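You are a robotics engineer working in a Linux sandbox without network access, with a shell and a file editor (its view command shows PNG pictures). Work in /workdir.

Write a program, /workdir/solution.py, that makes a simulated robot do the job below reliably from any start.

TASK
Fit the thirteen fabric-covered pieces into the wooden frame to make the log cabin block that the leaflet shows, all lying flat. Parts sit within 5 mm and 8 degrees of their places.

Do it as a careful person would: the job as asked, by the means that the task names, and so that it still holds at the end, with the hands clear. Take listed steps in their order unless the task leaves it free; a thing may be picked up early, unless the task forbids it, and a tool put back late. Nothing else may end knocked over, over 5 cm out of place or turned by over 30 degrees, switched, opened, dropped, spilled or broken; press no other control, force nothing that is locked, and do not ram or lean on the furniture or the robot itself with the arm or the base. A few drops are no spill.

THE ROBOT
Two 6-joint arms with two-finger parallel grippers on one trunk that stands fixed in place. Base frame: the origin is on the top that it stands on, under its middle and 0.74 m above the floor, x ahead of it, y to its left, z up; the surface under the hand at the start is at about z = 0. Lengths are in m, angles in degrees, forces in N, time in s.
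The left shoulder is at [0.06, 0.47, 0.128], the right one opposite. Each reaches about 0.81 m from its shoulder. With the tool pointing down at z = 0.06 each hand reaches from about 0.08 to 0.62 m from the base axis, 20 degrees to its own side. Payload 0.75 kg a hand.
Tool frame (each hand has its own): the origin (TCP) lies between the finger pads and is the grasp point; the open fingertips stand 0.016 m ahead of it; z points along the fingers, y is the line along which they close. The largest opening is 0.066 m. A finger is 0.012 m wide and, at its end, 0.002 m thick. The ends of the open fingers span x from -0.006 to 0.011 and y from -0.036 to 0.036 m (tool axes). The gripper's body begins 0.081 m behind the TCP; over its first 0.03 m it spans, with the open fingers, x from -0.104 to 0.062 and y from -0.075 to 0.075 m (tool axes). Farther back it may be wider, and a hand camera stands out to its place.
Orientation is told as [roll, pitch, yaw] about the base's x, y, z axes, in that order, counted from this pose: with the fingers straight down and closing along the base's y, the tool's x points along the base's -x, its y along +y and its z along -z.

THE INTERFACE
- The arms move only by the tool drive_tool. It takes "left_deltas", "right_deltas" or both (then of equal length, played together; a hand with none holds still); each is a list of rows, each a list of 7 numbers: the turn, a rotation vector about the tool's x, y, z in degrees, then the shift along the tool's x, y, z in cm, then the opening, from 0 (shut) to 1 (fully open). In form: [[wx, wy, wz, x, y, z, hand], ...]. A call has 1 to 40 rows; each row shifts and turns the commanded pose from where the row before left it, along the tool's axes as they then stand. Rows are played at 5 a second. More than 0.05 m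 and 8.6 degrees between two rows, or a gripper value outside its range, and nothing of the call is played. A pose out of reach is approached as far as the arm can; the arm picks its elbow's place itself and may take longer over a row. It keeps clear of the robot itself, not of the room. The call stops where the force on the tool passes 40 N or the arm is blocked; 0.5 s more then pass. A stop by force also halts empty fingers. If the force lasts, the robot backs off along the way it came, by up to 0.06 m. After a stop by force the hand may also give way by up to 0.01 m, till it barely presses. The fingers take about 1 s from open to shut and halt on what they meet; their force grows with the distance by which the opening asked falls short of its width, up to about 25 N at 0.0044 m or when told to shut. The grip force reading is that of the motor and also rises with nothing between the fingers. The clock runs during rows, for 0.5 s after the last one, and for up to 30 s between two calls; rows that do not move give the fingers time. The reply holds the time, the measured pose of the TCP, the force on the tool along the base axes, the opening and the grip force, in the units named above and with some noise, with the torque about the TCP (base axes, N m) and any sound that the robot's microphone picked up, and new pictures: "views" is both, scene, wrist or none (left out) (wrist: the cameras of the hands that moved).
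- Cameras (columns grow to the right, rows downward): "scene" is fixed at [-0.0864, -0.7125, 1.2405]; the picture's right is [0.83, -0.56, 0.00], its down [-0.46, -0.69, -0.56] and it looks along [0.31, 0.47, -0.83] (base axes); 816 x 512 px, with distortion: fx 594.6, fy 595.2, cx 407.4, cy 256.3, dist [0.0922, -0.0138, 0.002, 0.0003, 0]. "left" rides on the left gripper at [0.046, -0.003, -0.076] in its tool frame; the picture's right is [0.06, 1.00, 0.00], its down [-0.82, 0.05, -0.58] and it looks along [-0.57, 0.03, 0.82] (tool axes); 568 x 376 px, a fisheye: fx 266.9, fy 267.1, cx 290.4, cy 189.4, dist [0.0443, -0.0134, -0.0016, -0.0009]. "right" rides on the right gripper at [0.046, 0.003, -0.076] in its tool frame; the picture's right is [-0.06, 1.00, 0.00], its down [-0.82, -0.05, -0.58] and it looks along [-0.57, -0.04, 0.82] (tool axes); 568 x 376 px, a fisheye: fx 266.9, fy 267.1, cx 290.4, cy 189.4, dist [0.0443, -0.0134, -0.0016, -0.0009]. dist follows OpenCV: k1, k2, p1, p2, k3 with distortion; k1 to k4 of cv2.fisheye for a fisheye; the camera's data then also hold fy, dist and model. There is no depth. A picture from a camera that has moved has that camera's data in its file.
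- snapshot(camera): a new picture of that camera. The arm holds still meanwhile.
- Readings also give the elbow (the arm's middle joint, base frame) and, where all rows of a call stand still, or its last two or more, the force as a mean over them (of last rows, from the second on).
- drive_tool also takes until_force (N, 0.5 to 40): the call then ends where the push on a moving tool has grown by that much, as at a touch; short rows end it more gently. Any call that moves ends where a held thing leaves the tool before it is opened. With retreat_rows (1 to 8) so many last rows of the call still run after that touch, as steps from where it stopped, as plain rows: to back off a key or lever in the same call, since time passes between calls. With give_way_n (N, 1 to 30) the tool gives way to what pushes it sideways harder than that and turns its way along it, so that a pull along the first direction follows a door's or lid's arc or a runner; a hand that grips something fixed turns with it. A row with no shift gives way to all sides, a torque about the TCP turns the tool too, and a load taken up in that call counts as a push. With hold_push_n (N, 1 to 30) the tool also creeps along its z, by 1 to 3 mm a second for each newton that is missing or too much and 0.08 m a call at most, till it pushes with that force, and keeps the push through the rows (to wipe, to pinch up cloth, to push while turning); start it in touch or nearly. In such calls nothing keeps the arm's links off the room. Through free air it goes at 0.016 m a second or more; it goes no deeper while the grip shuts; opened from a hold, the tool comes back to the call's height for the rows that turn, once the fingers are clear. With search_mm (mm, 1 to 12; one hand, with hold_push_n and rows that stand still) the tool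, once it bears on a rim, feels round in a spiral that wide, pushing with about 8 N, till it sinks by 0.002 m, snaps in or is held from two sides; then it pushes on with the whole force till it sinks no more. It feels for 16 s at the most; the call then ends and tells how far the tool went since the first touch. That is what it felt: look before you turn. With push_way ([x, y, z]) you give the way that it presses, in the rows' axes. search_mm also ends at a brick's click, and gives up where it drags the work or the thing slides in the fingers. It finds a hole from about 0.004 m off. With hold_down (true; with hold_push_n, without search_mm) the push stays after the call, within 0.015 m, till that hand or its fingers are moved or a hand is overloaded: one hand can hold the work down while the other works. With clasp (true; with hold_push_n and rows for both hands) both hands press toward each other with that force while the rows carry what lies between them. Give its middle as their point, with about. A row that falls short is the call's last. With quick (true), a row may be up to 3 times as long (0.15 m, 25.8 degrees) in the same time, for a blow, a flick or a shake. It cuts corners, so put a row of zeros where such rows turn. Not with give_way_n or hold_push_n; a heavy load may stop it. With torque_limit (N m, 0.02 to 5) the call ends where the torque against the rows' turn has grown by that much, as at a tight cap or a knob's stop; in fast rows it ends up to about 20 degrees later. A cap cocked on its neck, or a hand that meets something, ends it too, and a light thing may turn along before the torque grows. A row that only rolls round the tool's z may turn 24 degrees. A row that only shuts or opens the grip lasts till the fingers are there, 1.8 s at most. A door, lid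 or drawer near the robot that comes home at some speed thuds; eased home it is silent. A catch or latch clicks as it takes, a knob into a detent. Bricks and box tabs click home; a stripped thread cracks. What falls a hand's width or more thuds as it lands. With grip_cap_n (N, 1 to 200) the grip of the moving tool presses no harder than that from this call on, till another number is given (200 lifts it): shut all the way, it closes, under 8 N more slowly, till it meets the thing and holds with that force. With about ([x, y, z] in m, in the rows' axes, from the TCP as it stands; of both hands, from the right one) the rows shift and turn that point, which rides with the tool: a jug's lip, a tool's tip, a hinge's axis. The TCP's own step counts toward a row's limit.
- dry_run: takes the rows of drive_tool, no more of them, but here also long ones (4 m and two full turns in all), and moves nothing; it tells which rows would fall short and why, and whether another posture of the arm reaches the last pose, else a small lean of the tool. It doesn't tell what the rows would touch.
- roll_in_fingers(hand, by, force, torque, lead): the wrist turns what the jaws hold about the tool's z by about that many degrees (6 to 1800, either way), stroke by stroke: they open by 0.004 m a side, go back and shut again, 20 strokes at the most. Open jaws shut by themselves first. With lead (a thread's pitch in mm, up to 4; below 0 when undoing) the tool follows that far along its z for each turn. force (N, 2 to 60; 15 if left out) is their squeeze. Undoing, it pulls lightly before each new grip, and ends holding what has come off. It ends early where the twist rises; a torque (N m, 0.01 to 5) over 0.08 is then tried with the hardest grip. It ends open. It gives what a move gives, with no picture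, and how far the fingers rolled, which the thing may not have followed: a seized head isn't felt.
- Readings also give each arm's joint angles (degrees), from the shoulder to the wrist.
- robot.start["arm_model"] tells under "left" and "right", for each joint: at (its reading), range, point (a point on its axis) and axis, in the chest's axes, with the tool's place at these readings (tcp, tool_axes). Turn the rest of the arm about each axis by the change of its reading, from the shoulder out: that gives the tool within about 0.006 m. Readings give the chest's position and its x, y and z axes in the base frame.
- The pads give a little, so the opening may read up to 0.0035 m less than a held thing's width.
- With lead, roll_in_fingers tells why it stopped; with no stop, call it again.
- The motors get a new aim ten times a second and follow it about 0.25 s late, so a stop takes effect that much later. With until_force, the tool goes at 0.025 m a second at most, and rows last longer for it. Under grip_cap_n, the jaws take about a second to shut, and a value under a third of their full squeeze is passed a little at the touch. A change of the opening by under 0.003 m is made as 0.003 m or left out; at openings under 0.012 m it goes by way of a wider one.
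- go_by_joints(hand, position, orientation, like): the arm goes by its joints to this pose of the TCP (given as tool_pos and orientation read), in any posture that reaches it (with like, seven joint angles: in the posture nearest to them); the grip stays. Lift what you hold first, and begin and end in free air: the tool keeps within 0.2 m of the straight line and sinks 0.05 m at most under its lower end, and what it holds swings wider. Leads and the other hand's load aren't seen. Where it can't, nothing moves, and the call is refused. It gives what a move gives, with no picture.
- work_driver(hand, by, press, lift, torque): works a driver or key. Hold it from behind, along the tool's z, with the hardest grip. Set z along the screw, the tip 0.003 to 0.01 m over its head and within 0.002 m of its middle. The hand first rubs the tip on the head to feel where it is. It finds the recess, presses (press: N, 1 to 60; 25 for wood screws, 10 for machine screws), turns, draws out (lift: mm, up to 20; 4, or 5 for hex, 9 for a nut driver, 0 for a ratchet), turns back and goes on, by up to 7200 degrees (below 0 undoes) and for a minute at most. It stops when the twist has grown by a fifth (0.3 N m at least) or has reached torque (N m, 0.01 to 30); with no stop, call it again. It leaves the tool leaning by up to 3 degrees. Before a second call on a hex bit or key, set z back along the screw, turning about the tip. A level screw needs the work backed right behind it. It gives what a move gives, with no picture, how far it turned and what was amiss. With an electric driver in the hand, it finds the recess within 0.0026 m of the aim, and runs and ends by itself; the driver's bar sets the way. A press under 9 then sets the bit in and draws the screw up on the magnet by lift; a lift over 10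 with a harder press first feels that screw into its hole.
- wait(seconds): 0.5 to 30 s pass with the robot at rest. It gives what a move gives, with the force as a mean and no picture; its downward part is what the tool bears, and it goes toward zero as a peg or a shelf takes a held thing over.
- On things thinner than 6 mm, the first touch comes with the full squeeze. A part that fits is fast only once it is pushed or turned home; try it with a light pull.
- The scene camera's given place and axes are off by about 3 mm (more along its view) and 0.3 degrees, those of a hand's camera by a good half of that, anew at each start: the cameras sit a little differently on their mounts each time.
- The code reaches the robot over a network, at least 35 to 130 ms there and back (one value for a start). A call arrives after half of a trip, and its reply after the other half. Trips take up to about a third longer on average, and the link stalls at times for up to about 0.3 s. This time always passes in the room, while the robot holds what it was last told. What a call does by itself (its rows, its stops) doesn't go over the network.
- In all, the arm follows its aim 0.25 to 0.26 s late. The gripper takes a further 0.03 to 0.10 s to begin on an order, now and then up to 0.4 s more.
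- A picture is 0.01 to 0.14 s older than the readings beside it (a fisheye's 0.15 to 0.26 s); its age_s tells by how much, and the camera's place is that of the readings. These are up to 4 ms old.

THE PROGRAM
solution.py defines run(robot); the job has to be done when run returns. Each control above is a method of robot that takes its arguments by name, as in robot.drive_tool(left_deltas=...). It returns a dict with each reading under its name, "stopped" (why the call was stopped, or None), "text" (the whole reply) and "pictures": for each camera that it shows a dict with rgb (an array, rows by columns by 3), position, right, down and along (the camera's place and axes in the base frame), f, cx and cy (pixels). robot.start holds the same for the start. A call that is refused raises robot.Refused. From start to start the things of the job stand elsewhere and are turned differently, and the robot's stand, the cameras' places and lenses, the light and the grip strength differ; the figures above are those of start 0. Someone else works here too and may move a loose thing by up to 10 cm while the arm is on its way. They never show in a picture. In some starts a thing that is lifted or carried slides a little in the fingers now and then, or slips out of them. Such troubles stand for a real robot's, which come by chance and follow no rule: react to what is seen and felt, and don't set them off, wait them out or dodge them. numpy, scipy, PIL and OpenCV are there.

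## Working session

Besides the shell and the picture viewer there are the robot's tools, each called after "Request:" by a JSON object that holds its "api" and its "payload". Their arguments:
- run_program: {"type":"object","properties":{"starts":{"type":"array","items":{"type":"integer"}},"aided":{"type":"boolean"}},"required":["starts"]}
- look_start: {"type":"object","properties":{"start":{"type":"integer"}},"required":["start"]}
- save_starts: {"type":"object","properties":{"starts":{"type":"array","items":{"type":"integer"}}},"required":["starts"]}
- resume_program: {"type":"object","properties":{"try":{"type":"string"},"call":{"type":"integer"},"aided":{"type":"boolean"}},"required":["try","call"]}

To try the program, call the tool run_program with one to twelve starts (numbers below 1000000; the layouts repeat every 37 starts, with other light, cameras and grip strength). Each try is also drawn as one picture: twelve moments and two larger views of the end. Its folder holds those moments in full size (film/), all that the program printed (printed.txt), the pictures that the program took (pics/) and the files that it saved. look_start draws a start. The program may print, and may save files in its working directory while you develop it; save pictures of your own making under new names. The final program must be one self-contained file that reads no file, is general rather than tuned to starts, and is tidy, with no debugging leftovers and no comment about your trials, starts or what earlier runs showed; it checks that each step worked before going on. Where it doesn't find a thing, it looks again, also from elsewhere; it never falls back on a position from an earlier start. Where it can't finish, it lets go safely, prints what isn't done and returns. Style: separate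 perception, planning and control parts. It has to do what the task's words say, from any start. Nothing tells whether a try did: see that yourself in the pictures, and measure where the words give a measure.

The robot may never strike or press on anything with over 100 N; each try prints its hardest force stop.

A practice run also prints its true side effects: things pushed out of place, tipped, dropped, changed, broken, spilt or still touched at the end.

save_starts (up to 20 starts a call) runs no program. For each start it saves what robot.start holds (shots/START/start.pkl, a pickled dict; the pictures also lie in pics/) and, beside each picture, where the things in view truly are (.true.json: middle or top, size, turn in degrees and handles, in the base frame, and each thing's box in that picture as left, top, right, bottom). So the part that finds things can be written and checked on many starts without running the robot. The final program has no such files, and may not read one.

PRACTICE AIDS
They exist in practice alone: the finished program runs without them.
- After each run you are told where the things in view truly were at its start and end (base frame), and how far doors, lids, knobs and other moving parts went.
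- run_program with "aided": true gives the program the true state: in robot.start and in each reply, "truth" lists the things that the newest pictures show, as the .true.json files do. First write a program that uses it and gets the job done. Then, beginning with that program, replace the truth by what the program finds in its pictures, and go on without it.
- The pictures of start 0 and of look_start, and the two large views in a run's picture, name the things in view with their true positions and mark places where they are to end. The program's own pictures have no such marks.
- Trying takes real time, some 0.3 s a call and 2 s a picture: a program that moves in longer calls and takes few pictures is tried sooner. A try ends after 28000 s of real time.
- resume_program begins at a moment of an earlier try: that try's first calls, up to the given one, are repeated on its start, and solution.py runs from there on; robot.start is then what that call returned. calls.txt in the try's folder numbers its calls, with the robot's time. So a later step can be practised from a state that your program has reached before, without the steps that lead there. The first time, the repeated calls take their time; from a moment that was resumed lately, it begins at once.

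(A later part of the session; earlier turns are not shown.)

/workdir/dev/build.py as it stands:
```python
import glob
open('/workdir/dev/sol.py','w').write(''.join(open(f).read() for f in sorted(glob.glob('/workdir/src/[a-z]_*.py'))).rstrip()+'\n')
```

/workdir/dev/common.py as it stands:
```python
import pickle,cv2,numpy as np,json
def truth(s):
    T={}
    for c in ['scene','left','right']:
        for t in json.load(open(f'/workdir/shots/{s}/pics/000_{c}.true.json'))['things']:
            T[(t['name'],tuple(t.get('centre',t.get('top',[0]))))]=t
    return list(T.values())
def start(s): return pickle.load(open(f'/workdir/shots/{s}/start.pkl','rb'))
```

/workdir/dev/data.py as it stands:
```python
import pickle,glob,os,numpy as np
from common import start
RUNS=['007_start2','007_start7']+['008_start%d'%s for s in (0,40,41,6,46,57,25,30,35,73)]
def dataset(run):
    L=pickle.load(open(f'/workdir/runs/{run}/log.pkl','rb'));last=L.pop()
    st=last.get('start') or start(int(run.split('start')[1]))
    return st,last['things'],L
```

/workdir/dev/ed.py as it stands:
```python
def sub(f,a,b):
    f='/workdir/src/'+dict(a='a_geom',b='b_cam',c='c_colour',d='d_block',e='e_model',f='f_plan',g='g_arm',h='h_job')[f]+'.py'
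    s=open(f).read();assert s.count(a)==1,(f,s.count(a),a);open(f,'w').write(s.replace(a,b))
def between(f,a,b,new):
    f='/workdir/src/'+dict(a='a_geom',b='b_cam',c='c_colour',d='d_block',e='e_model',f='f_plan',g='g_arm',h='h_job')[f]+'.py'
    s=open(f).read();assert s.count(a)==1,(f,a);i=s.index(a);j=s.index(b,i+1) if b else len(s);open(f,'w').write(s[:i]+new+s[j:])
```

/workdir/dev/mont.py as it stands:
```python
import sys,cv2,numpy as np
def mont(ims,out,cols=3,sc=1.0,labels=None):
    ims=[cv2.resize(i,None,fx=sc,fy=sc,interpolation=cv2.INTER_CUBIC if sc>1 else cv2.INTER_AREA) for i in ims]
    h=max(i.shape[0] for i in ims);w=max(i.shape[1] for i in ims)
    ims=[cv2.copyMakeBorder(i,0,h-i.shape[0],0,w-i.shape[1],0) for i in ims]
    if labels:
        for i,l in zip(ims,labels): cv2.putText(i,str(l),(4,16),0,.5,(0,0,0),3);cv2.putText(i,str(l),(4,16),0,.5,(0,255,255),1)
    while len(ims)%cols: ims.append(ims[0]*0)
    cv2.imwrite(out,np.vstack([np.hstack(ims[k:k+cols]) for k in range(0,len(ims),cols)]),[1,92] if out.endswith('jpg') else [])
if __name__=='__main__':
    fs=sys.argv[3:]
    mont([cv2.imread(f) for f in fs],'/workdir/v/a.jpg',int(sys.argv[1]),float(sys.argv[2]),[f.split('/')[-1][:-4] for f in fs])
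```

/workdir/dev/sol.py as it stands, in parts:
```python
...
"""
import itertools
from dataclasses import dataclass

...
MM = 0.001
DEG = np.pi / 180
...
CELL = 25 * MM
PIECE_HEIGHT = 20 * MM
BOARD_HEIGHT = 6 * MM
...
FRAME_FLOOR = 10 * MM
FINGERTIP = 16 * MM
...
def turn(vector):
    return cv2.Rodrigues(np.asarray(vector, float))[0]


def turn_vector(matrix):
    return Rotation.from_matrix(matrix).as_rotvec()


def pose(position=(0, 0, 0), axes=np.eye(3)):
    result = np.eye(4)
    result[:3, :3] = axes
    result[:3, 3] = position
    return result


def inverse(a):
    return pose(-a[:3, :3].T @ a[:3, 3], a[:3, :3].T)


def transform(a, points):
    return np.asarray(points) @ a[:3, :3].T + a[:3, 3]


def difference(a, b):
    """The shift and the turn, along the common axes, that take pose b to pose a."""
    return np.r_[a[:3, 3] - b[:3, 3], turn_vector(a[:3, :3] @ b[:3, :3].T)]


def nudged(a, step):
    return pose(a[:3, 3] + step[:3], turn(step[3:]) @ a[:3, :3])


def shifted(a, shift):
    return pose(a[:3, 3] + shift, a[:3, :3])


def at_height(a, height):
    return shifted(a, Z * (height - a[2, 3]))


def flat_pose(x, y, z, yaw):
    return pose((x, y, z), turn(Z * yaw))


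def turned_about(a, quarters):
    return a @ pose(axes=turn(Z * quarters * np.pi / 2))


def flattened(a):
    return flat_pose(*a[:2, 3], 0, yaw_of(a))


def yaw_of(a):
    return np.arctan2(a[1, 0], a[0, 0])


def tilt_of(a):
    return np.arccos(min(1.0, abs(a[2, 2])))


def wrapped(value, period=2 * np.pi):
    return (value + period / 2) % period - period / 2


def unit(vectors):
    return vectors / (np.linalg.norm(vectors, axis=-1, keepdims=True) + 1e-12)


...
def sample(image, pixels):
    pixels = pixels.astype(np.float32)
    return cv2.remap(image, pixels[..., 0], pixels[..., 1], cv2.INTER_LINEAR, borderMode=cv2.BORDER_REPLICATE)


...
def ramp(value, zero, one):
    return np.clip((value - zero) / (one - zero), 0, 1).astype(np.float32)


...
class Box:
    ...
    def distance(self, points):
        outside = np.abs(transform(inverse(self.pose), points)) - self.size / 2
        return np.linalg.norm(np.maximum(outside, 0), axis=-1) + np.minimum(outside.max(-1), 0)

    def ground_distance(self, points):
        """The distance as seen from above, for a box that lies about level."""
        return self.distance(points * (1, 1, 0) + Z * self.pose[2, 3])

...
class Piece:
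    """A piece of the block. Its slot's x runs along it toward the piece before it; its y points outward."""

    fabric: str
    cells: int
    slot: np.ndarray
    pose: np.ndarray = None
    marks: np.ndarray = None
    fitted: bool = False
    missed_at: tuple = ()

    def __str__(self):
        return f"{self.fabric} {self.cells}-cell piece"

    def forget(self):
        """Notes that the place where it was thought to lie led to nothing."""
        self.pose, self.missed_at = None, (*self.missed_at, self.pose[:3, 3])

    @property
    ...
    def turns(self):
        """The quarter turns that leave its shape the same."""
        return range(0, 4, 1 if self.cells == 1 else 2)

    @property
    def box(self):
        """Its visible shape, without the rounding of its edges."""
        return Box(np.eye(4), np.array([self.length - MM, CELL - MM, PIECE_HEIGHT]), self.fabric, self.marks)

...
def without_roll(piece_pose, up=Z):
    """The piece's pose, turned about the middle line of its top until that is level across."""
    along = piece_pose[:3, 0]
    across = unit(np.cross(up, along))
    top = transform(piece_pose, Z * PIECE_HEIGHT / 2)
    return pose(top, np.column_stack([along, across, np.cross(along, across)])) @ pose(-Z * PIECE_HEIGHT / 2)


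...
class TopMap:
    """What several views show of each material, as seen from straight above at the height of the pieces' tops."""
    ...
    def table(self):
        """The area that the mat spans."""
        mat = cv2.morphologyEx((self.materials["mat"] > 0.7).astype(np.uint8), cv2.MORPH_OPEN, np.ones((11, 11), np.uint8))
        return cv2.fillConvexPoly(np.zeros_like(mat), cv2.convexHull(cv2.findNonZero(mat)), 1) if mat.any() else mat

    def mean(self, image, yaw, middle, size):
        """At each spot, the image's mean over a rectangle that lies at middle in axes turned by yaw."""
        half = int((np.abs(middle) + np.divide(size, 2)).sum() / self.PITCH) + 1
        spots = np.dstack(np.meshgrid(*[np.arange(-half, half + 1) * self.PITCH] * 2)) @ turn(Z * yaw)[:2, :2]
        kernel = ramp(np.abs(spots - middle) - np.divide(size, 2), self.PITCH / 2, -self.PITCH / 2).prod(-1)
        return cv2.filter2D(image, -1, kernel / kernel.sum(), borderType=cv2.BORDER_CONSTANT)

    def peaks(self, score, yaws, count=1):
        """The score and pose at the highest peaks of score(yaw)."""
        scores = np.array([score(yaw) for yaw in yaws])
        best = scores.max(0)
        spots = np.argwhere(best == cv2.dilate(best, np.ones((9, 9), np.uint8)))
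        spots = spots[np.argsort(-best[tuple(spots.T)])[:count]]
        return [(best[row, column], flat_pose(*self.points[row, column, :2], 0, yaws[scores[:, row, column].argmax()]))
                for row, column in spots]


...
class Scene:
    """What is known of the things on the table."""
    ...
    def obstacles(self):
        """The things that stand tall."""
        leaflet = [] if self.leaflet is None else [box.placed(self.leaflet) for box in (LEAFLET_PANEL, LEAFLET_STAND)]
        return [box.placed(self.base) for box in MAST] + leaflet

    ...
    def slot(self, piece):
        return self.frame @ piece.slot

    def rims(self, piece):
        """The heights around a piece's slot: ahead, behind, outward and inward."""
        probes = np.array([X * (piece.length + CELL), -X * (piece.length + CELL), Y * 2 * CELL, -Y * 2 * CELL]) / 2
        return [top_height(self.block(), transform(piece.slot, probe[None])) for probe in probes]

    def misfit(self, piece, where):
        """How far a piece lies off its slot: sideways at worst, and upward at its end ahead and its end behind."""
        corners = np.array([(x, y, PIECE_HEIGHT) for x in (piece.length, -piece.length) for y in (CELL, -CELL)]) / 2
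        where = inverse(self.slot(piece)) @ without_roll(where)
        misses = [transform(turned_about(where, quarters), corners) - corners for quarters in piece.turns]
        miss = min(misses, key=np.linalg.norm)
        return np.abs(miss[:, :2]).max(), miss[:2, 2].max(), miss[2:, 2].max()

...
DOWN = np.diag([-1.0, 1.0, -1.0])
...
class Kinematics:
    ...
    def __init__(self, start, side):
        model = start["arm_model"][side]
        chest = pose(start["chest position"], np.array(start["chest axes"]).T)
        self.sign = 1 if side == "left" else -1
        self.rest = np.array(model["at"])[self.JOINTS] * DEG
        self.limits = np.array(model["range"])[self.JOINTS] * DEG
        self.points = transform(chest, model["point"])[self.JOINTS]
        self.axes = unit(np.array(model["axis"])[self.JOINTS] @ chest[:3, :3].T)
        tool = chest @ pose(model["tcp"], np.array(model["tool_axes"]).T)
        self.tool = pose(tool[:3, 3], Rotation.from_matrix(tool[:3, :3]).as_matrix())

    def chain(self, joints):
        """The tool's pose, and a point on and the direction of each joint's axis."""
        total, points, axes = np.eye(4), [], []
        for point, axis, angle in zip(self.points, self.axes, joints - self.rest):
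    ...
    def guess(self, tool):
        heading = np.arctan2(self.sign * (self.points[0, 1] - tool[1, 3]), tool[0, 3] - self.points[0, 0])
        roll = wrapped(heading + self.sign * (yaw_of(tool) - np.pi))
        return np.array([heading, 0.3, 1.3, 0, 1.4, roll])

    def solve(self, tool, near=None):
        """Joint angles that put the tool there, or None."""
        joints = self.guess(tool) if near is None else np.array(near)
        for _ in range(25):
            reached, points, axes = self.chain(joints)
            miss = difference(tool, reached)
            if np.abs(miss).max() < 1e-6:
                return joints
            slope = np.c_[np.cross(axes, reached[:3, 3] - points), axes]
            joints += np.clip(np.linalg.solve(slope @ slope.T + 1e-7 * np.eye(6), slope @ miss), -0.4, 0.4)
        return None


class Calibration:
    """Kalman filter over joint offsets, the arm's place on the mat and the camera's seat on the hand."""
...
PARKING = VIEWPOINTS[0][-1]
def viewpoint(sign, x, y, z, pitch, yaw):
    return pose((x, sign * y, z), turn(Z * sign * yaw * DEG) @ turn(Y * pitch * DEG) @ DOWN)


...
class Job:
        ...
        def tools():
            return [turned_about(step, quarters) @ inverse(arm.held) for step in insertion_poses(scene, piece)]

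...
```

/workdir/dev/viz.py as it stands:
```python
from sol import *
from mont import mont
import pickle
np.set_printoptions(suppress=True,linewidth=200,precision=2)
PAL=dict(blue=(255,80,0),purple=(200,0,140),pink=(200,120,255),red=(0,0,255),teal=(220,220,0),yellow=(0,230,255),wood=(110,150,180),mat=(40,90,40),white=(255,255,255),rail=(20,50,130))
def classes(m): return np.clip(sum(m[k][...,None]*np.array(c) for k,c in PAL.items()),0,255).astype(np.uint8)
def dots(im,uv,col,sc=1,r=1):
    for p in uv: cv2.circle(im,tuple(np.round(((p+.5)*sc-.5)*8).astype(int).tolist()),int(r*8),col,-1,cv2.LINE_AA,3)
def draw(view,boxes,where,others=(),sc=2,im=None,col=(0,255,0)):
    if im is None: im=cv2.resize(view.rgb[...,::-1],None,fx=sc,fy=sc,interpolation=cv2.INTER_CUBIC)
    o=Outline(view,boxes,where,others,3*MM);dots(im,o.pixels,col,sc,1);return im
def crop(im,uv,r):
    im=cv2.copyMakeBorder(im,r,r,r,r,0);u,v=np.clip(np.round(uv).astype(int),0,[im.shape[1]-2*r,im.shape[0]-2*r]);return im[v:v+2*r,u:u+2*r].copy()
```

```bash
cd /workdir && cp -r src v/src_012 && cat > src/f_plan.py <<'E'
# ---------------------------------------------------------------------------
# Planning
# ---------------------------------------------------------------------------

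GRIP_DEPTH = 7.5 * MM
TRAVEL_HEIGHT = 82 * MM
STRAIGHT_ELBOW = 11 * DEG
SHOULDER_SWING = np.array([-66, 76.5]) * DEG
HANDOVER_COST = 1.8
LEANS = np.arange(-40, 41, 8) * DEG
FITTING_LEANS = LEANS[2:-2]
TOPPLING_ROLL = 46 * DEG


def surface_points(low, high, spacing=18 * MM):
    ticks = [np.linspace(a, b, int((b - a) / spacing) + 2) for a, b in zip(low, high)]
    points = np.array(list(itertools.product(*ticks)))
    return points[(np.isclose(points, low) | np.isclose(points, high)).any(1)]


# The hand in the tool's axes: as points, and as the balls (x, y, z, radius) that the robot keeps clear of its own arm.
PALM_POINTS = np.vstack([surface_points((-0.04, -0.075, -0.13), (0.065, 0.075, -0.08)),
                         surface_points((-0.115, -0.035, -0.17), (-0.04, 0.035, -0.08)),
                         surface_points((-0.045, -0.045, -0.24), (0.045, 0.045, -0.13))])
HAND_POINTS = np.vstack([surface_points((-0.006, -0.03, -0.02), (0.011, 0.03, 0.016)),
                         surface_points((-0.015, -0.06, -0.08), (0.03, 0.06, -0.04)), PALM_POINTS])
HAND_BALLS = np.array([(x, way * y, z, radius) for way in (1, -1) for x, y, z, radius in
                       ((5, 8, 11, 4), (0, 41, -35, 25), (-93, 24, -129, 16), (-2, 32, -90, 49))]) * MM


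def grip_pose(piece_pose, lean=0.0, along=0.0, roll=0.0):
    """The tool's pose for gripping a piece across its width. It may lean along the piece and roll about it."""
    depth = GRIP_DEPTH + 8 * MM * abs(np.sin(roll))
    tips = pose((along, 0, PIECE_HEIGHT / 2 - depth), turn(X * roll) @ turn(Y * lean) @ DOWN)
    return piece_pose @ tips @ pose(-Z * FINGERTIP)


def lifted(tool):
    return at_height(tool, max(TRAVEL_HEIGHT, tool[2, 3] + 35 * MM))


def load_points(piece, held):
    return transform(held, surface_points(-piece.box.size / 2, piece.box.size / 2))


def eased(count):
    return (1 - np.cos(np.linspace(0, np.pi, count + 1)[1:])) / 2


def line(start, end, fractions):
    step = difference(end, start)
    return [nudged(start, step * fraction) for fraction in fractions]


def slow_line(start, end, shift=1.5 * MM, angle=2 * DEG):
    step = difference(end, start)
    count = int(max(np.linalg.norm(step[:3]) / shift, np.linalg.norm(step[3:]) / angle)) + 1
    return line(start, end, np.arange(1, count + 1) / count)


def eased_line(start, end, shift=12 * MM):
    step = difference(end, start)
    return line(start, end, eased(int(max(np.linalg.norm(step[:3]) / shift, np.linalg.norm(step[3:]) / (3.5 * DEG))) + 2))


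def cheapest_first(options, first_cost, further_cost):
    """Yields the options of finite cost, the cheapest first. The further cost is worked out only where it matters."""
    queue = []
    for order, option in enumerate(sorted(options, key=first_cost)):
        while queue and queue[0][0] <= first_cost(option):
            yield heapq.heappop(queue)[2]
        cost = first_cost(option) + further_cost(option)
        if cost < np.inf:
            heapq.heappush(queue, (cost, order, option))
    yield from (option for _, _, option in sorted(queue))


class Reach:
    """Judges poses and lays out routes for one arm among the known obstacles."""

    def __init__(self, calibration, scene):
        self.calibration, self.kinematics, self.scene = calibration, calibration.kinematics, scene

    def clearance(self, tool, load=None):
        points = transform(tool, HAND_POINTS if load is None else np.vstack([HAND_POINTS, load]))
        return min(box.distance(points).min() for box in self.scene.obstacles)

    def own_clearance(self, joints):
        """The hand's distance from its own upper arm and from the arm's foot."""
        tool, (_, shoulder, elbow, *_), _ = self.kinematics.chain(joints)
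        body = np.vstack([np.c_[np.linspace(shoulder, elbow, 12), np.full(12, 0.04)], (shoulder[0] + 0.007, shoulder[1], 0.035, 0.11)])
        apart = np.linalg.norm(transform(tool, HAND_BALLS[:, :3])[:, None] - body[:, :3], axis=-1)
        return (apart - body[:, 3] - HAND_BALLS[:, 3:]).min()

    def cost(self, tool, load=None, margin=12 * MM):
        """How awkward a pose is; infinite where it is out of reach or too near something."""
        clearance, palm = self.clearance(tool, load), transform(tool, PALM_POINTS)[:, 2].min()
        joints = self.calibration.joints(tool) if clearance >= margin and palm > 28 * MM else None
        if joints is None:
            return np.inf
        low, high = np.vstack([SHOULDER_SWING, self.kinematics.limits[1:] + np.array([3, -3]) * DEG]).T
        room, bend, own = np.minimum(joints - low, high - joints).min(), joints[2] - STRAIGHT_ELBOW, self.own_clearance(joints)
        if bend < 15 * DEG or room < DEG or own < 4 * MM:
            return np.inf
        return float(4 * ramp(bend, 55 * DEG, 15 * DEG) ** 2 + ramp(room, 5 * DEG, DEG) + 2 * ramp(own, 25 * MM, 4 * MM)
                     + ramp(clearance, 35 * MM, 12 * MM) + ramp(palm, 45 * MM, 28 * MM) + 0.5 * ramp(abs(joints[5]), 130 * DEG, 175 * DEG))

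    def visit_cost(self, tools, load=None):
        """The cost of coming down from the travel height through these poses."""
        worst = 0.0
        for tool in [*tools, lifted(tools[0])]:
            worst = max(worst, self.cost(tool, load) if worst < np.inf else worst)
        return worst

    def first_viewpoint(self, tool):
        """A pose from which to look at what lies at a grip: back along the tool's axis, or else straight above."""
        back = shifted(tool, tool[:3, 2] * (lifted(tool) - tool)[2, 3] / tool[2, 2])
        return back if self.cost(back) < self.cost(lifted(tool)) + 1.5 else lifted(tool)

    def second_viewpoint(self, first, piece):
        """A pose beside the first from which the piece's height and its nearer end show."""
        sideways, backward = unit(first[:3, 1] * (1, 1, 0)), unit(first[:3, 0] * (1, 1, 0))
        best = max(0.0, piece.length / 2 - 40 * MM)
        options = [(shifted(first, sideways * side + backward * back + Z * 15 * MM), (best - back) / 0.05 + (40 * MM - abs(side)) / 0.03)
                   for side in np.array([40, -40, 20, -20, 0]) * MM for back in (best, best / 2, 0, -30 * MM) if side or back]
        return min(options, key=lambda option: 0.5 * self.cost(option[0]) + option[1])[0]

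    def arc(self, start, end, inward, upward):
        """Poses along a swing about the shoulder that bulges inward and upward by so much."""
        shoulder, sign = self.kinematics.points[0], self.kinematics.sign
        places = np.array([start[:3, 3], end[:3, 3]]) - shoulder
        radius, heading = np.hypot(places[:, 0], places[:, 1]), np.arctan2(places[:, 1], places[:, 0])
        roll = [self.kinematics.guess(tool)[5] for tool in (start, end)]
        yaw = yaw_of(start) + np.array([0, sign * (roll[1] - roll[0]) + heading[1] - heading[0]])
        leans = [turn_vector(turn(-Z * angle) @ tool[:3, :3] @ DOWN @ turn(Z * np.pi)) for angle, tool in zip(yaw, (start, end))]
        length = np.linalg.norm([np.ptp(radius), np.ptp(heading) * radius.max(), np.ptp(places[:, 2])]) + abs(inward) + upward
        count = int(max(length / (22 * MM), (np.ptp(yaw) + np.linalg.norm(leans[1] - leans[0])) / (4.5 * DEG))) + 3
        poses = []
        for fraction in eased(count):
            mix, bulge = np.array([1 - fraction, fraction]), np.sin(np.pi * fraction)
            place = turn(Z * (mix @ heading)) @ X * (mix @ radius - inward * bulge) + Z * (mix @ places[:, 2] + upward * bulge)
            poses.append(pose(shoulder + place, turn(Z * (mix @ yaw)) @ turn(mix @ leans) @ turn(Z * np.pi) @ DOWN))
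        return poses

    def routes(self, start, end, load=None):
        """Clear routes between two poses, the most direct first."""
        margin = min(12 * MM, self.clearance(start, load) - MM, self.clearance(end, load) - MM)
        for upward, inward in itertools.product((0, 0.08), (0, 0.03, 0.06, -0.05, 0.1, 0.15, -0.1, 0.2)):
            poses = self.arc(start, end, inward, upward)
            leaving = [tool for tool in poses[:-1:2] if np.linalg.norm((tool - start)[:3, 3]) > 20 * MM]
            if all(self.cost(tool, load, margin) < np.inf for tool in leaving):
                yield poses


def insertion_poses(scene, piece):
    """The held piece's poses from above its slot until it is level inside it.

    One end dips in, short of its wall, is pushed against that wall, and keeps
    pushing while the other end comes down. Between walls on all sides, a corner dips.
    """
    slot, (rim_ahead, rim_behind, outer_rim, inner_rim) = scene.slot(piece), scene.rims(piece)
    enclosed = inner_rim > FRAME_FLOOR + MM
    dip, spare, back = (4.2 + 0.5 * piece.cells) * MM, (2.5 + 0.3 * piece.cells) * MM, -(3.5 + 0.4 * piece.cells) * MM
    pitch = np.arcsin(max(0.0, rim_behind - rim_ahead + dip + spare) / piece.length)
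    roll = np.arcsin((dip + spare) / CELL) * enclosed
    corner = np.array([piece.length, CELL, -PIECE_HEIGHT]) / 2

    def posed(along, outward, height, tilt):
        place = transform(slot, corner + (along, outward, 0))
        axes = slot[:3, :3] @ turn(np.array([-roll, pitch, 0]) * tilt)
        return pose(np.r_[place[:2], height], axes) @ pose(-corner)

    push = np.array([2.5, 3.5]) * MM
    outward = push if enclosed else (0.8 * back, 0.8 * back)
    return [posed(back, back, FRAME_FLOOR + PIECE_HEIGHT + 6 * MM, 1),
            posed(back, back, rim_ahead - dip, 1),
            posed(push[0], outward[0], rim_ahead - dip, 1),
            posed(push[1], outward[1], min(rim_ahead, rim_behind, outer_rim) - 6.5 * MM, 0)]


def seating_poses(scene, piece, level, held):
    """The tool's poses with the level piece against the outer wall, and then as deep as floor and fingertips allow."""
    place = transform(scene.slot(piece), (0.5 * MM, 2.5 * MM, 0))
    home = pose(place, level[:3, :3]) @ inverse(held)
    tips = transform(home, [[-6 * MM, 0, FINGERTIP], [6 * MM, 0, FINGERTIP]])[:, 2].min()
    return shifted(home, Z * (level[2, 3] - place[2])), shifted(home, Z * max(MM, max(scene.rims(piece)[2:]) + MM - tips))


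@dataclass
class Grip:
    """How an arm takes a piece, and whether it carries it straight to its slot or puts it down for another grip."""

    side: str
    quarters: int
    lean: float
    along: float = 0.0
    roll: float = 0.0
    direct: bool = False

    @property
    def awkwardness(self):
        return (self.lean / (20 * DEG)) ** 2 + (self.along / 0.18) ** 2 + abs(self.roll) / (5 * DEG)

    def tool(self, piece, where):
        square = where if abs(roll_of(where)) > 6 * DEG else without_roll(where)
        return grip_pose(square, self.lean, self.along * piece.length, self.roll)


def finger_room(neighbours, tool):
    """The room beside a gripped piece for the fingertips."""
    tips = transform(tool, list(itertools.product((-6 * MM, 6 * MM), (-CELL / 2, CELL / 2), (FINGERTIP,))))
    return min(box.distance(tips).min() for box in neighbours if box.material != "wood")


def placings(scene, reach, piece, held):
    """The cost and the quarter turns of each way in which the held piece can go into its slot."""
    poses, load = insertion_poses(scene, piece), load_points(piece, held)
    costs = [(reach.visit_cost([turned_about(poses[step], quarters) @ inverse(held) for step in (0, 3)], load), quarters)
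             for quarters in piece.turns]
    return sorted(option for option in costs if option[0] < np.inf)


def placing_cost(scene, reaches, piece, grip):
    if abs(grip.lean) > FITTING_LEANS[-1] or abs(grip.along) > 0.25 or grip.roll:
        return np.inf
    return min(placings(scene, reaches[grip.side], piece, inverse(grip.tool(piece, np.eye(4)))), default=[np.inf])[0]


def fitting_grips(scene, reaches, piece):
    """The costs and grips with which the piece is best fitted, wherever it may lie."""
    grips = [Grip(side, 0, lean) for side in reaches for lean in FITTING_LEANS]
    rated = [(grip.awkwardness + placing_cost(scene, reaches, piece, grip), grip) for grip in grips]
    return sorted(rated, key=lambda option: option[0])[:5]


def plan_grips(scene, reaches, piece):
    """Yields the ways to take a piece, the best first."""
    neighbours, where = scene.neighbours(piece), piece.pose
    handover = HANDOVER_COST * (1 + piece.handovers) + min(fitting_grips(scene, reaches, piece)[0][0], 10)

    def further_cost(grip):
        tool = grip.tool(piece, turned_about(where, grip.quarters))
        cost = reaches[grip.side].visit_cost([tool])
        if cost == np.inf:
            return cost
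        placing = np.inf if piece.on_side else placing_cost(scene, reaches, piece, grip)
        grip.direct = placing < handover
        return cost + min(placing, handover) + 7 * ramp(finger_room(neighbours, tool), 11 * MM, 2 * MM) ** 2

    offsets = (0.0, -0.2, 0.2, -0.33, 0.33) if piece.cells > 2 else (0.0,)
    choices = itertools.product(reaches, piece.turns, LEANS, offsets, np.array([0, -12, 12, -24, 24]) * DEG)
    return cheapest_first(itertools.starmap(Grip, choices), lambda grip: grip.awkwardness, further_cost)


def free_places(scene, piece):
    """The poses in which a piece would lie clear on the mat or on a board."""
    top, places = scene.top, []
    clear = np.min([box.ground_distance(top.points) for box in scene.neighbours(piece) + scene.obstacles], 0) > 15 * MM
    for (ground, height), yaw in itertools.product((("mat", 0.0), ("wood", BOARD_HEIGHT)), np.arange(0, 360, 30) * DEG):
        free = top.mean(top.materials[ground] * clear * top.table(), yaw, (0, 0), (piece.length + 15 * MM, CELL + 25 * MM))
        places += [flat_pose(x, y, height + PIECE_HEIGHT / 2, yaw) for x, y, _ in top.points[::8, ::8][free[::8, ::8] > 0.9]]
    return places


def resting_places(scene, reaches, side, piece, held):
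    """Yields poses in which an arm can put a piece down for a better grip, the best first.

    A piece that was on its side is put down on an edge, rolled so far that it topples flat.
    """
    load, takers = load_points(piece, held), fitting_grips(scene, reaches, piece)
    places = sorted(free_places(scene, piece), key=lambda place: np.linalg.norm((place - scene.frame)[:2, 3]))[:1500]
    rolls = (TOPPLING_ROLL, -TOPPLING_ROLL) if piece.on_side else (0.0,)
    rise = piece.on_side * ((PIECE_HEIGHT * np.sin(TOPPLING_ROLL) + CELL * np.cos(TOPPLING_ROLL) - PIECE_HEIGHT) / 2 + MM)

    def further_cost(place):
        put = reaches[side].visit_cost([place @ inverse(held)], load)
        takes = (cost + reaches[grip.side].visit_cost([grip.tool(piece, turned_about(flattened(place) @ pose(Z * 0.01), quarters))])
                 for cost, grip in takers if put + cost < np.inf for quarters in piece.turns)
        return put + min([8, *takes])

    options = [place @ pose(Z * rise, turn(X * roll)) for place in places for roll in rolls]
    return cheapest_first(options, lambda place: 10 * np.linalg.norm((place - scene.frame)[:2, 3]), further_cost)


def pressing_poses(scene, reaches, piece):
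    """The arms and poses for pressing a piece's higher end home with shut fingers, the best first."""
    slot, (_, ahead, behind) = scene.slot(piece), scene.misfit(piece, piece.pose)
    spot = slot @ pose(X * (piece.length - CELL) / 2 * np.clip((ahead - behind) / (3 * MM), -1, 1))
    grips = itertools.starmap(Grip, itertools.product(reaches, range(4), FITTING_LEANS))
    options = [(grip.side, grip.tool(piece, turned_about(spot, grip.quarters)), abs(grip.lean) / (8 * DEG)) for grip in grips]
    return [option[:2] for option in cheapest_first(options, lambda option: option[2], lambda option: reaches[option[0]].visit_cost([option[1]]))]


E
sed -n '/^# For two rounds of looking/,$p' v/src_012/f_plan.py >> src/f_plan.py
cd dev && python3 - <<'E'
from ed import *
sub('a','import itertools\n','import heapq\nimport itertools\n')
sub('a','def tilt_of(a):\n    return np.arccos(min(1.0, abs(a[2, 2])))','def roll_of(a):\n    return np.arctan2(a[2, 1], a[2, 2])')
sub('d','''    fitted: bool = False
    missed_at: tuple = ()
''','''    on_side: bool = False
    fitted: bool = False
    handovers: int = 0
    missed_at: tuple = ()
''')
sub('d','1 if self.cells == 1 else 2)\n\n    @property\n    def box','1 if self.cells == 1 and not self.on_side else 2)\n\n    @property\n    def box')
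sub('d','''        return Box(np.eye(4), np.array([self.length - MM, CELL - MM, PIECE_HEIGHT]), self.fabric, self.marks)''',
'''        width, height = (PIECE_HEIGHT, CELL) if self.on_side else (CELL, PIECE_HEIGHT)
        return Box(np.eye(4), np.array([self.length - MM, width - MM, height]), self.fabric, self.marks)''')
E
grep -n tilt_of ../src/*; python3 build.py; cat mksets.py sets.py | head -60
```

```text
from viz import *
from data import dataset
out={}
D=pickle.load(open('../v/views.pkl','rb'))
for run,(T,V) in D.items():
    st,_,L=dataset(run);res=[]
    for e in V:
        v=e['view'];pic=dict(right=v.pose[:3,0],down=v.pose[:3,1],along=v.pose[:3,2],position=v.pose[:3,3],f=v.focal[0],fy=v.focal[1],cx=v.centre[0],cy=v.centre[1],dist=v.lens[:-1][::-1],rgb=cv2.imencode('.png',v.rgb)[1])
        res.append(dict(tag=e['tag'],side=e['side'],pic=pic,tool=e['tool'],read=e['read']))
    out[run]=(T,res);print(run,[(e['side'][0],e['tag'] if e['tag']=='start' else e['tag'][0]) for e in res][:8],len(res))
pickle.dump(out,open('../v/sets.pkl','wb'))
for e in res[:7]: print(e['tag'],e['read'][:3,3])
from viz import *
D=pickle.load(open('/workdir/v/sets.pkl','rb'))
def load(run,hover=False):
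    T,E=D[run];out=[];mat={}
    off={s:np.mean([(e['tool']-e['read'])[:3,3] for e in E if e['side']==s],0)*[1,1,0] for s in('left','right')}
    k=np.round((off['left']-off['right'])/GRID_PITCH)*GRID_PITCH
    for e in E:
        tag=e['tag'] if e['tag']=='start' else e['tag'][0]
        if tag=='hover' and not hover: continue
        v=View({**e['pic'],'rgb':cv2.imdecode(e['pic']['rgb'],1)});v.mask_fingers(inverse(e['tool'])@v.pose,.066)
        m=mat_colour(v.rgb);mat[e['side']]=m if m is not None else mat[e['side']];v.materials=material_maps(v.rgb,mat[e['side']])
        if e['side']=='right': v.pose=shifted(v.pose,k)
        v.side=e['side'];v.tag=e['tag'];out.append(v)
    return T,out,(off['left']+off['right']+k)/2
```

```bash
cd /workdir/dev && cat > t19.py <<'E'
from viz import *
from common import *
import sys,time
def scene_of(s):
    T=[t for t in truth(s) if 'yaw' in t];sc=Scene();f=[t for t in T if 'frame' in t['name']][0];sc.frame=flat_pose(*f['centre'][:2],0,wrapped((f['yaw']+90)*DEG,np.pi/2))
    l=[t for t in T if 'leaflet' in t['name']]
    sc.leaflet=flat_pose(*l[0]['centre'][:2],0,(l[0]['yaw']+90)*DEG)@pose((-.0915,0,0)) if l else flat_pose(.48 if s in(2,25,29) else .52,np.clip(sc.frame[1,3],-.04,.06),0,0)
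    top=TopMap.__new__(TopMap);x,y=np.arange(-0.12,0.74,top.PITCH),np.arange(-0.8,0.8,top.PITCH)
    top.points=P=np.stack(np.broadcast_arrays(x[None],y[:,None],.023),-1)
    wood=np.zeros(P.shape[:2],np.float32);mat=((P[...,0]>0)&(P[...,0]<.65)&(abs(P[...,1])<.62)).astype(np.float32)
    for t in T:
        b=Box(flat_pose(*t['centre'],t['yaw']*DEG),np.array(t['size']),'x');d=b.ground_distance(P*1.)+0
        q=transform(inverse(b.pose),P)[...,:2];d=(abs(q)-b.size[:2]/2).max(-1)
        if 'board' in t['name']: wood[d<-.006]=1;mat[d<.006]=0
    for t in T:
        b=Box(flat_pose(*t['centre'],t['yaw']*DEG),np.array(t['size']),'x');q=transform(inverse(b.pose),P)[...,:2];d=(abs(q)-b.size[:2]/2).max(-1)
        if 'board' not in t['name']: wood[d<.003]=0;mat[d<.003]=0
    for sg in(1,-1):
        wood[np.hypot(P[...,0]-.06,P[...,1]-sg*.47)<.12]=0;mat[np.hypot(P[...,0]-.06,P[...,1]-sg*.47)<.12]=0
    top.materials=dict(mat=mat,wood=wood);sc.top=top
    return sc,T
def simulate(s,flip,move=0):
    sc,T=scene_of(s);st=start(s);rng=np.random.default_rng(s*2+flip)
    R={side:Reach(Calibration(Kinematics(st,side),np.eye(4)),sc) for side in('left','right')}
    P=[t for t in T if 'fabric' in t['name']];out=[];t0=time.time()
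    opts={p:[flat_pose(*t['centre'],t['yaw']*DEG) for t in P if round(t['size'][0]/CELL)==p.cells] for p in sc.pieces};used={}
    for p in sc.pieces: k=used.get(p.cells,flip if p.cells<7 else 0);p.pose=opts[p][min(k,len(opts[p])-1)];used[p.cells]=1-k
    park={k:viewpoint(r.kinematics.sign,*PARKING) for k,r in R.items()};at=dict(park);last=None
    def go(side,tool,load=None):
        o='left' if side=='right' else 'right'
        if at[o] is not park[o] and next(R[o].routes(at[o],park[o]),None) is None: out.append('NOPARK')
        at[o]=park[o]
        ok=next(R[side].routes(at[side],tool,load),None) is not None
        if ok: at[side]=tool
        return ok
    for p in sc.pieces:
        txt='';show=False
        if move:
            for _ in range(100):
                a=rng.uniform(0,6.3);q=shifted(p.pose,np.array([np.cos(a),np.sin(a),0])*rng.uniform(.05,.1))@flat_pose(0,0,0,rng.uniform(-.5,.5));L=load_points(p,q)
                if min(b.distance(L).min() for b in sc.neighbours(p)+sc.obstacles)>.004 and L[:,0].min()>-.03 and min(np.hypot(L[:,0]-.06,abs(L[:,1])-.47))>.11: p.pose=q;break
        for att in range(5):
            for i,g in enumerate(itertools.islice(plan_grips(sc,R,p),25)):
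                tool=g.tool(p,turned_about(p.pose,g.quarters));r=R[g.side];v=r.first_viewpoint(tool)
                if go(g.side,r.second_viewpoint(v,p)): break
            else: txt+=' NONE %s'%np.round(p.pose[:2,3]*1000);show=True;break
            held=inverse(g.tool(p,np.eye(4)));c=r.visit_cost([tool]);at[g.side]=lifted(tool);room=finger_room(sc.neighbours(p),tool)
            txt+=' %s%s%d%s%s:%.1f%s'%('#%d'%i if i else '',g.side[0],round(g.lean/DEG),'o%.0f'%(abs(g.along)*10) if g.along else '','r%d'%round(abs(g.roll)/DEG) if g.roll else '',c,'room%.0f'%(room/MM) if room<5*MM else '')
            show|=c>2 or bool(g.roll) or i>0 or room<5*MM
            if g.direct:
                done=False
                for c,q in placings(sc,r,p,held):
                    if go(g.side,at_height(turned_about(insertion_poses(sc,p)[0],q)@inverse(held),TRAVEL_HEIGHT+10*MM),load_points(p,held)): done=True;break
                if done: txt+='>%.1f'%c;show|=c>2;break
                txt+=' NOROUTE'
            show=True;p.handovers+=1
            for j,pl in enumerate(itertools.islice(resting_places(sc,R,g.side,p,held),25)):
                if go(g.side,lifted(pl@inverse(held)),load_points(p,held)): p.pose=pl;txt+='S%s'%(j or '');break
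            else: txt+=' NOPLACE';break
        else: txt+=' LOOP'
        if show: out.append('%s%d%s'%(p.fabric[:2],p.cells,txt))
        p.fitted=True
    print(s,flip,'|'.join(out),'%.0fs'%(time.time()-t0),flush=True)
if __name__=='__main__':
    for s in eval(sys.argv[1]): simulate(s,int(sys.argv[2]),len(sys.argv)>3)
E
ps aux | grep -c 'dump.py'; (timeout 560 python3 t19.py 'range(0,37,2)' 0 > /tmp/p0 2>&1 &  timeout 560 python3 t19.py 'range(1,37,2)' 0 > /tmp/p1 2>&1; wait); cat /tmp/p0 /tmp/p1 | sort -n
```

```text
2
0 0 bl7 l0:0.0S r-8:0.0>0.2|pu5 l0:0.0S r-8:0.0>0.0|ye3 l0:0.0S r-8:0.0>0.0|re1 r-40:1.0S r0:0.0>0.0 29s
1 0 bl6 r0:0.0S r0:0.1S r0:0.1S r0:0.1S r0:0.1S LOOP|pu4 r16:0.8S l16:0.3>0.0|te2 l-32:0.7S l0:0.0>0.0 84s
2 0 bl6 r0:0.0S r-16:0.0>2.2|pu4 r-16r24:2.3S l-16:1.0>0.0|re1 l0:0.0S l-24:0.0>0.4 67s
3 0 bl6 r-24:0.7S l8:0.9>0.0|pu4 r-8o2r12:1.9S l8:0.9>0.0 24s
4 0 ye3 l0:0.0S r-8:1.0>0.0 18s
5 0 bl6 r0:0.0S r0:0.0S r0:0.0S r0:0.0S r0:0.0S LOOP|pu4 r0:0.0S l16:0.0>0.0|wh1 l-40:0.9S l0:0.0>0.0 59s
6 0 bl6 r0:0.0S r0:0.0S r0:0.0S r0:0.0S r0:0.0S LOOP|pu4 r0:0.0S l-24:0.7>0.0|ye4 r-8r24:0.5S r-8:0.0>0.3 78s
7 0 bl6 r0:0.0S l0:1.5>0.0|pu4 r-8:0.0S l8:0.7>0.0 19s
8 0 bl7 l0:0.0S r-8:0.0>0.1|pu5 l0:0.0S r-8:0.0>0.0|ye3 l8:0.0S r0:0.1>0.0 18s
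9 0 bl7 l0:0.0S l-24:0.0>0.7|ye3 l16:0.3S r16:0.1>0.0 38s
10 0 bl7 l0:0.0S r-8:1.0>0.0|ye3 l-8:0.1S r8:0.7>0.0 28s
11 0 bl6 r0:0.0S l-8:0.0>0.0 7s
12 0 bl6 r0:0.0S l-8:0.0>0.0|pu4 r0:0.0S l8:0.0>0.0 14s
13 0 bl6 r0:0.0S l-8:0.4>0.0|pu4 r0:0.0S l8:0.0>0.0|wh2 r0:0.0S l8:0.0>0.0 21s
14 0 bl6 r0:0.0S r0:0.0S r0:0.0S r0:0.0S r0:0.0S LOOP|pu4 r0:0.0S r0:0.0S r0:0.0S r0:0.0S r0:0.0S LOOP 85s
15 0 bl7 l0:0.0S l-24:0.0>0.7|bl6 r-24:0.6 NOROUTES l-8:1.0>0.0|pu5 l8r12:0.8S r-16:0.0>0.0 40s
16 0 bl6 r0:0.0S r0:0.1S r0:0.1S r24:0.0 NOROUTES l-16:1.0>0.0|pu4 r0r24:1.5S l0:0.0>0.0|ye3 l0r24:1.1S l8:0.0>0.2 73s
17 0 bl7 l0:0.0S r-8:1.0>0.0|ye3 l0:0.0S r16:0.0>0.0 32s
18 0 bl7 l0:0.0S r-16:0.0>0.0|pu5 l0:0.0S r-8:0.0>0.0|ye3 l0:0.0S r8:0.0>0.0 20s
19 0 ye3 l0:0.0S r-16:1.4>0.0 21s
20 0 bl7 l0:0.0S r0:0.9>0.1|pu5 l0:0.0S r0:0.9>0.0|ye3 l0:0.0S r16:0.0>0.0|te2 l-24:0.4 NOROUTES r8:0.0>0.0 29s
21 0 bl6 r0:0.0S l-8:1.0>0.0|pu4 r0:0.1S l16:0.0>0.0 16s
22 0 bl7 l0o2r24:1.3S #1l16:0.0>0.4|bl6 r0:0.0S l16:0.0>0.0|pu4 r0:0.0S l16:0.1>0.0 23s
23 0 bl7 l0:0.0S l-24:0.0>0.7|pu4 r0r12:1.4S l8:0.0>0.1|ye3 l0:0.0S r16:0.4>0.0|re1 l-8:0.5S r8:0.0>0.0 65s
25 0 bl6 r8:0.0S l0:0.4>0.0|pu4 r0:0.0S l-8:0.2>0.0|ye4 r-32o2:0.8S l-8:0.2>0.0|wh2 r0:0.0S l8:0.0>0.0 23s
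27 0 bl6 r0:0.0S r0:0.0S l-24o2:1.5>0.1|pu4 r0:0.0S l24:0.6>0.0 26s
29 0 bl6 r0:0.0S r8:0.0>2.7|pu4 r0r24:0.1S l16:0.0>0.0 24s
31 0 bl7 l0:0.0S r-8:1.0>0.0|ye3 l16:1.2S r8:0.5>0.0 27s
33 0 ye3 l0:0.0S r24:0.4>0.0 16s
```

```bash
cd /workdir/dev && python3 - <<'E'
from ed import *
sub('e','''Rotation.from_matrix(tool[:3, :3]).as_matrix())

    def chain''','''Rotation.from_matrix(tool[:3, :3]).as_matrix())
        self.wrist = transform(inverse(self.tool), self.points[4])
        self.span = np.linalg.norm(np.diff(self.points[[1, 2, 4]], axis=0), axis=1).sum()

    def chain''')
sub('e','''        heading = np.arctan2(self.sign * (self.points[0, 1] - tool[1, 3]), tool[0, 3] - self.points[0, 0])
''','''        ahead, left, _ = transform(tool, self.wrist) - self.points[0]
        heading = np.arctan2(-self.sign * left, ahead)
''')
sub('e','''        joints = self.guess(tool) if near is None''','''        if np.linalg.norm(transform(tool, self.wrist) - self.points[1]) > self.span:
            return None
        joints = self.guess(tool) if near is None''')
between('f','def fitting_grips','def plan_grips','''def grip_costs(scene, reaches, piece):
    """The cost of getting the piece into its slot from each plain grip, straight or after a regrip; the best first."""
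    rated = []
    for side in reaches:
        grips = [Grip(side, 0, lean) for lean in LEANS]
        costs = np.array([grip.awkwardness + placing_cost(scene, reaches, piece, grip) for grip in grips])
        rated += [(min(cost, grip.awkwardness + HANDOVER_COST + costs.min()), grip) for cost, grip in zip(costs, grips)]
    return sorted(rated, key=lambda option: option[0])


''')
sub('f','min(fitting_grips(scene, reaches, piece)[0][0], 10)','min(grip_costs(scene, reaches, piece)[0][0], 10)')
between('f','def free_places','def pressing_poses','''def free_places(scene, piece):
    """The poses in which a piece would lie clear on the frame's floor, the mat or a board."""
    top, (floor, *others) = scene.top, scene.neighbours(piece) + scene.obstacles
    room, inside = np.min([box.ground_distance(top.points) for box in others], 0), floor.ground_distance(top.points) < 0
    outside = top.table() * ~inside * (room > 12 * MM)
    grounds = ((inside * (room > 3 * MM), FRAME_FLOOR, 1, 0.99), (outside * top.materials["mat"], 0.0, 2, 0.92),
               (outside * top.materials["wood"], BOARD_HEIGHT, 2, 0.92))
    size, places = (piece.length + 12 * MM, CELL + (100 if piece.on_side else 26) * MM), []
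    for (ground, height, step, share), angle in itertools.product(grounds, np.arange(0, 180, 30) * DEG):
        spots = transform(scene.frame, np.array(list(itertools.product(*[range(-28, 29, step)] * 2, [0]))) * CELL / 2)
        yaw = yaw_of(scene.frame) + angle
        free = top.at(top.mean(ground.astype(np.float32), yaw, (0, 0), size), spots) > share
        places += [flat_pose(x, y, height + PIECE_HEIGHT / 2, yaw + half) for x, y, _ in spots[free] for half in (0, np.pi)]
    return places


def resting_places(scene, reaches, side, piece, held):
    """Yields poses in which an arm can put a piece down for a better grip, the best first.

    A piece that is on its side is put down on an edge, rolled so far that it topples flat.
    """
    load, takers = load_points(piece, held), grip_costs(scene, reaches, piece)
    rolls = (TOPPLING_ROLL, -TOPPLING_ROLL) if piece.on_side else (0.0,)
    rise = piece.on_side * ((PIECE_HEIGHT * np.sin(TOPPLING_ROLL) + CELL * np.cos(TOPPLING_ROLL) - PIECE_HEIGHT) / 2 + MM)

    def remoteness(place):
        return 10 * np.linalg.norm((place - scene.frame)[:2, 3])

    def further_cost(place):
        put, take = reaches[side].visit_cost([place @ inverse(held)], load), 6.0
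        for (cost, grip), quarters in itertools.product(takers, piece.turns):
            if cost < take and put < np.inf and not piece.on_side:
                take = min(take, cost + reaches[grip.side].visit_cost([grip.tool(piece, turned_about(place, quarters))]))
        return put + take

    places = sorted(free_places(scene, piece), key=remoteness)[:1500]
    return cheapest_first([place @ pose(Z * rise, turn(X * roll)) for place in places for roll in rolls], remoteness, further_cost)


''')
sub('d','''    def peaks(self''','''    def at(self, image, spots):
        return sample(image, (spots[None, :, :2] - self.points[0, 0, :2]) / self.PITCH)[0]

    def peaks(self''')
E
python3 build.py; python3 - <<'E'
from viz import *
import common
K=Kinematics(common.start(0),'left');print(K.wrist*1000,K.span)
for e in (5,11,12,13,20):
    T,P,_=K.chain(np.array([.3,.4,e*DEG,.2,1,.3]));print(e,np.linalg.norm(transform(T,K.wrist)-K.points[1]))
E
sed -i "s/p.pose=pl;txt+='S%s'%(j or '')/p.pose=pl;txt+='SBF'[int(round((pl[2,3]-.01)\/.005))]+str(j or '')/" t19.py
(timeout 560 python3 t19.py 'range(0,37,2)' 0 > /tmp/p0 2>&1 &  timeout 560 python3 t19.py 'range(1,37,2)' 0 > /tmp/p1 2>&1; wait); cat /tmp/p0 /tmp/p1 | sort -n
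```

```text
[  -0.04    0.03 -199.75] 0.6058110306797306
5 0.6048924821349924
11 0.6057893377602083
12 0.6057773986097589
13 0.6057193315759076
20 0.6040220957620517
0 0 bl7 l0:0.0S r-8:0.1>0.2|pu5 l0:0.0S r-8:0.1>0.0|ye3 l0:0.0S r8:0.0>0.0|re1 r-40:1.0S r0:0.0>0.0 11s
1 0 bl6 r0:0.0F l0:0.0>0.0|pu4 r16:0.8F l0:0.0>0.0|te2 l-32:0.7S #1l-8:0.3>0.0 8s
2 0 bl6 r0:0.0F l0:0.1>0.0|pu4 r-16r24:2.3F l0:0.1>0.0|re1 l0:0.0S l-24:0.0>0.4 11s
3 0 bl6 r-24:0.7F l0:0.0>0.0|pu4 r-8o2r12:1.9F l0:0.0>0.0 6s
4 0 ye3 l0:0.0F r0:0.0>0.0 8s
5 0 bl6 r0:0.0F l0:0.0>0.0|pu4 r0:0.0S l16:0.0>0.0|wh1 l-40:0.9S l0:0.0>0.0 9s
6 0 bl6 r0:0.0F l0:0.0>0.0|pu4 r0:0.0F l0:0.0>0.0|ye4 r-8r24:0.5B r-8:0.0>0.3 8s
7 0 bl6 r0:0.0F l0:0.0>0.0|pu4 r-8:0.0F l0:0.0>0.0 6s
8 0 bl7 l0:0.0S r-8:0.0>0.1|pu5 l0:0.0S r-8:0.0>0.0|ye3 l8:0.0S r0:0.0>0.0 9s
9 0 bl7 l0:0.0S l-24:0.0>0.7|ye3 l16:0.3F r0:0.0>0.0 8s
10 0 bl7 l0:0.0S r-8:0.9>0.0|ye3 l-8:0.1F r0:0.0>0.0 7s
11 0 bl6 r0:0.0F l0:0.0>0.0 5s
12 0 bl6 r0:0.0F l0:0.0>0.0|pu4 r0:0.0F l0:0.0>0.0 6s
13 0 bl6 r0:0.0S l-8:0.3>0.0|pu4 r0:0.0S l-8:0.0>0.0|wh2 r0:0.0S l8:0.0>0.0 8s
14 0 bl6 r0:0.0F l0:0.0>0.0|pu4 r0:0.0S r0:0.0S l24o2:1.2>0.0 12s
15 0 bl7 l0:0.0S l-24:0.0>0.7|bl6 r-24:0.6 NOROUTEF l-8:0.2>0.0|pu5 l8r12:0.8S r16:0.1>0.0 12s
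16 0 bl6 r0:0.0F l0:0.0>0.0|pu4 r0r24:1.5F l0:0.0>0.0|ye3 l0r24:1.1F r-8:0.0>0.0 8s
17 0 bl7 l0:0.0S r-8:0.9>0.0|ye3 l0:0.0S r16:0.1>0.0 14s
18 0 bl7 l0:0.0S r-16:0.0>0.0|pu5 l0:0.0S r-8:0.0>0.0|ye3 l0:0.0S r8:0.0>0.0 11s
19 0 ye3 l0:0.0F r0:0.0>0.0 10s
20 0 bl7 l0:0.0S r-8:0.9>0.0|pu5 l0:0.0S r-8:0.9>0.0|ye3 l0:0.0S r8:0.0>0.0|te2 l-24:0.4 NOROUTES r8:0.0>0.0 15s
21 0 bl6 r0:0.0S l-8:0.7>0.0|pu4 r0:0.1S l-8:0.3>0.0 7s
22 0 bl7 l0o2r24:1.3S l-16:0.0>0.3|bl6 r0:0.0F l0:0.0>0.0|pu4 r0:0.0F l0:0.0>0.0 9s
23 0 bl7 l0:0.0S l-24:0.0>0.7|pu4 r0r12:1.4F r-8:0.0>0.3|ye3 l0:0.0S r16:0.5>0.0|re1 l-8:0.5S r8:0.0>0.0 23s
24 0 bl6 r0:0.0F l0:0.0>0.0|pu4 r0r12:0.2F l0:0.0>0.0 6s
25 0 bl6 r8:0.0S l-8:0.5>0.0|pu4 r0:0.0S l-8:0.1>0.0|ye4 r-32o2:0.8S l8:0.1>0.0|wh2 r0:0.0S l-8:0.0>0.0 15s
26 0  4s
27 0 bl6 r0:0.0F l0:0.0>0.0|pu4 r0:0.0F l0:0.0>0.0 7s
28 0 bl7 l0:0.0S r-8:0.0>0.4|ye3 l0:0.0S r-8:0.0>0.0 13s
29 0 bl6 r0:0.0F l0:0.0>0.0|pu4 r0r24:0.1F l0:0.0>0.0 8s
30 0 bl7 l0:0.0S r-8:0.2>0.2|pu5 l0:0.0S r-8:0.2>0.0|ye3 l0:0.0S r-8:0.0>0.0 15s
31 0 bl7 l0:0.0S r-8:0.9>0.0|ye3 l16:1.2F r0:0.0>0.0 11s
32 0 bl7 l8r12:0.7S r-16:0.8>0.0|pu5 l0:0.0S l-24:0.0>0.5|ye3 l0:0.0S r16:0.0>0.0 19s
33 0 ye3 l0:0.0F r0:0.0>0.0 7s
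34 0 ye3 l0:0.0S r16:0.1>0.0 13s
35 0 bl6 r0:0.0F l0:0.0>0.0|pu4 r-24o2:0.8F l0:0.0>0.0 10s
36 0 bl7 l0:0.0S r-8:0.8>0.1|pu5 l0:0.0S r-8:0.8>0.0|ye3 l0:0.0S r-8:0.5>0.0 15s
```

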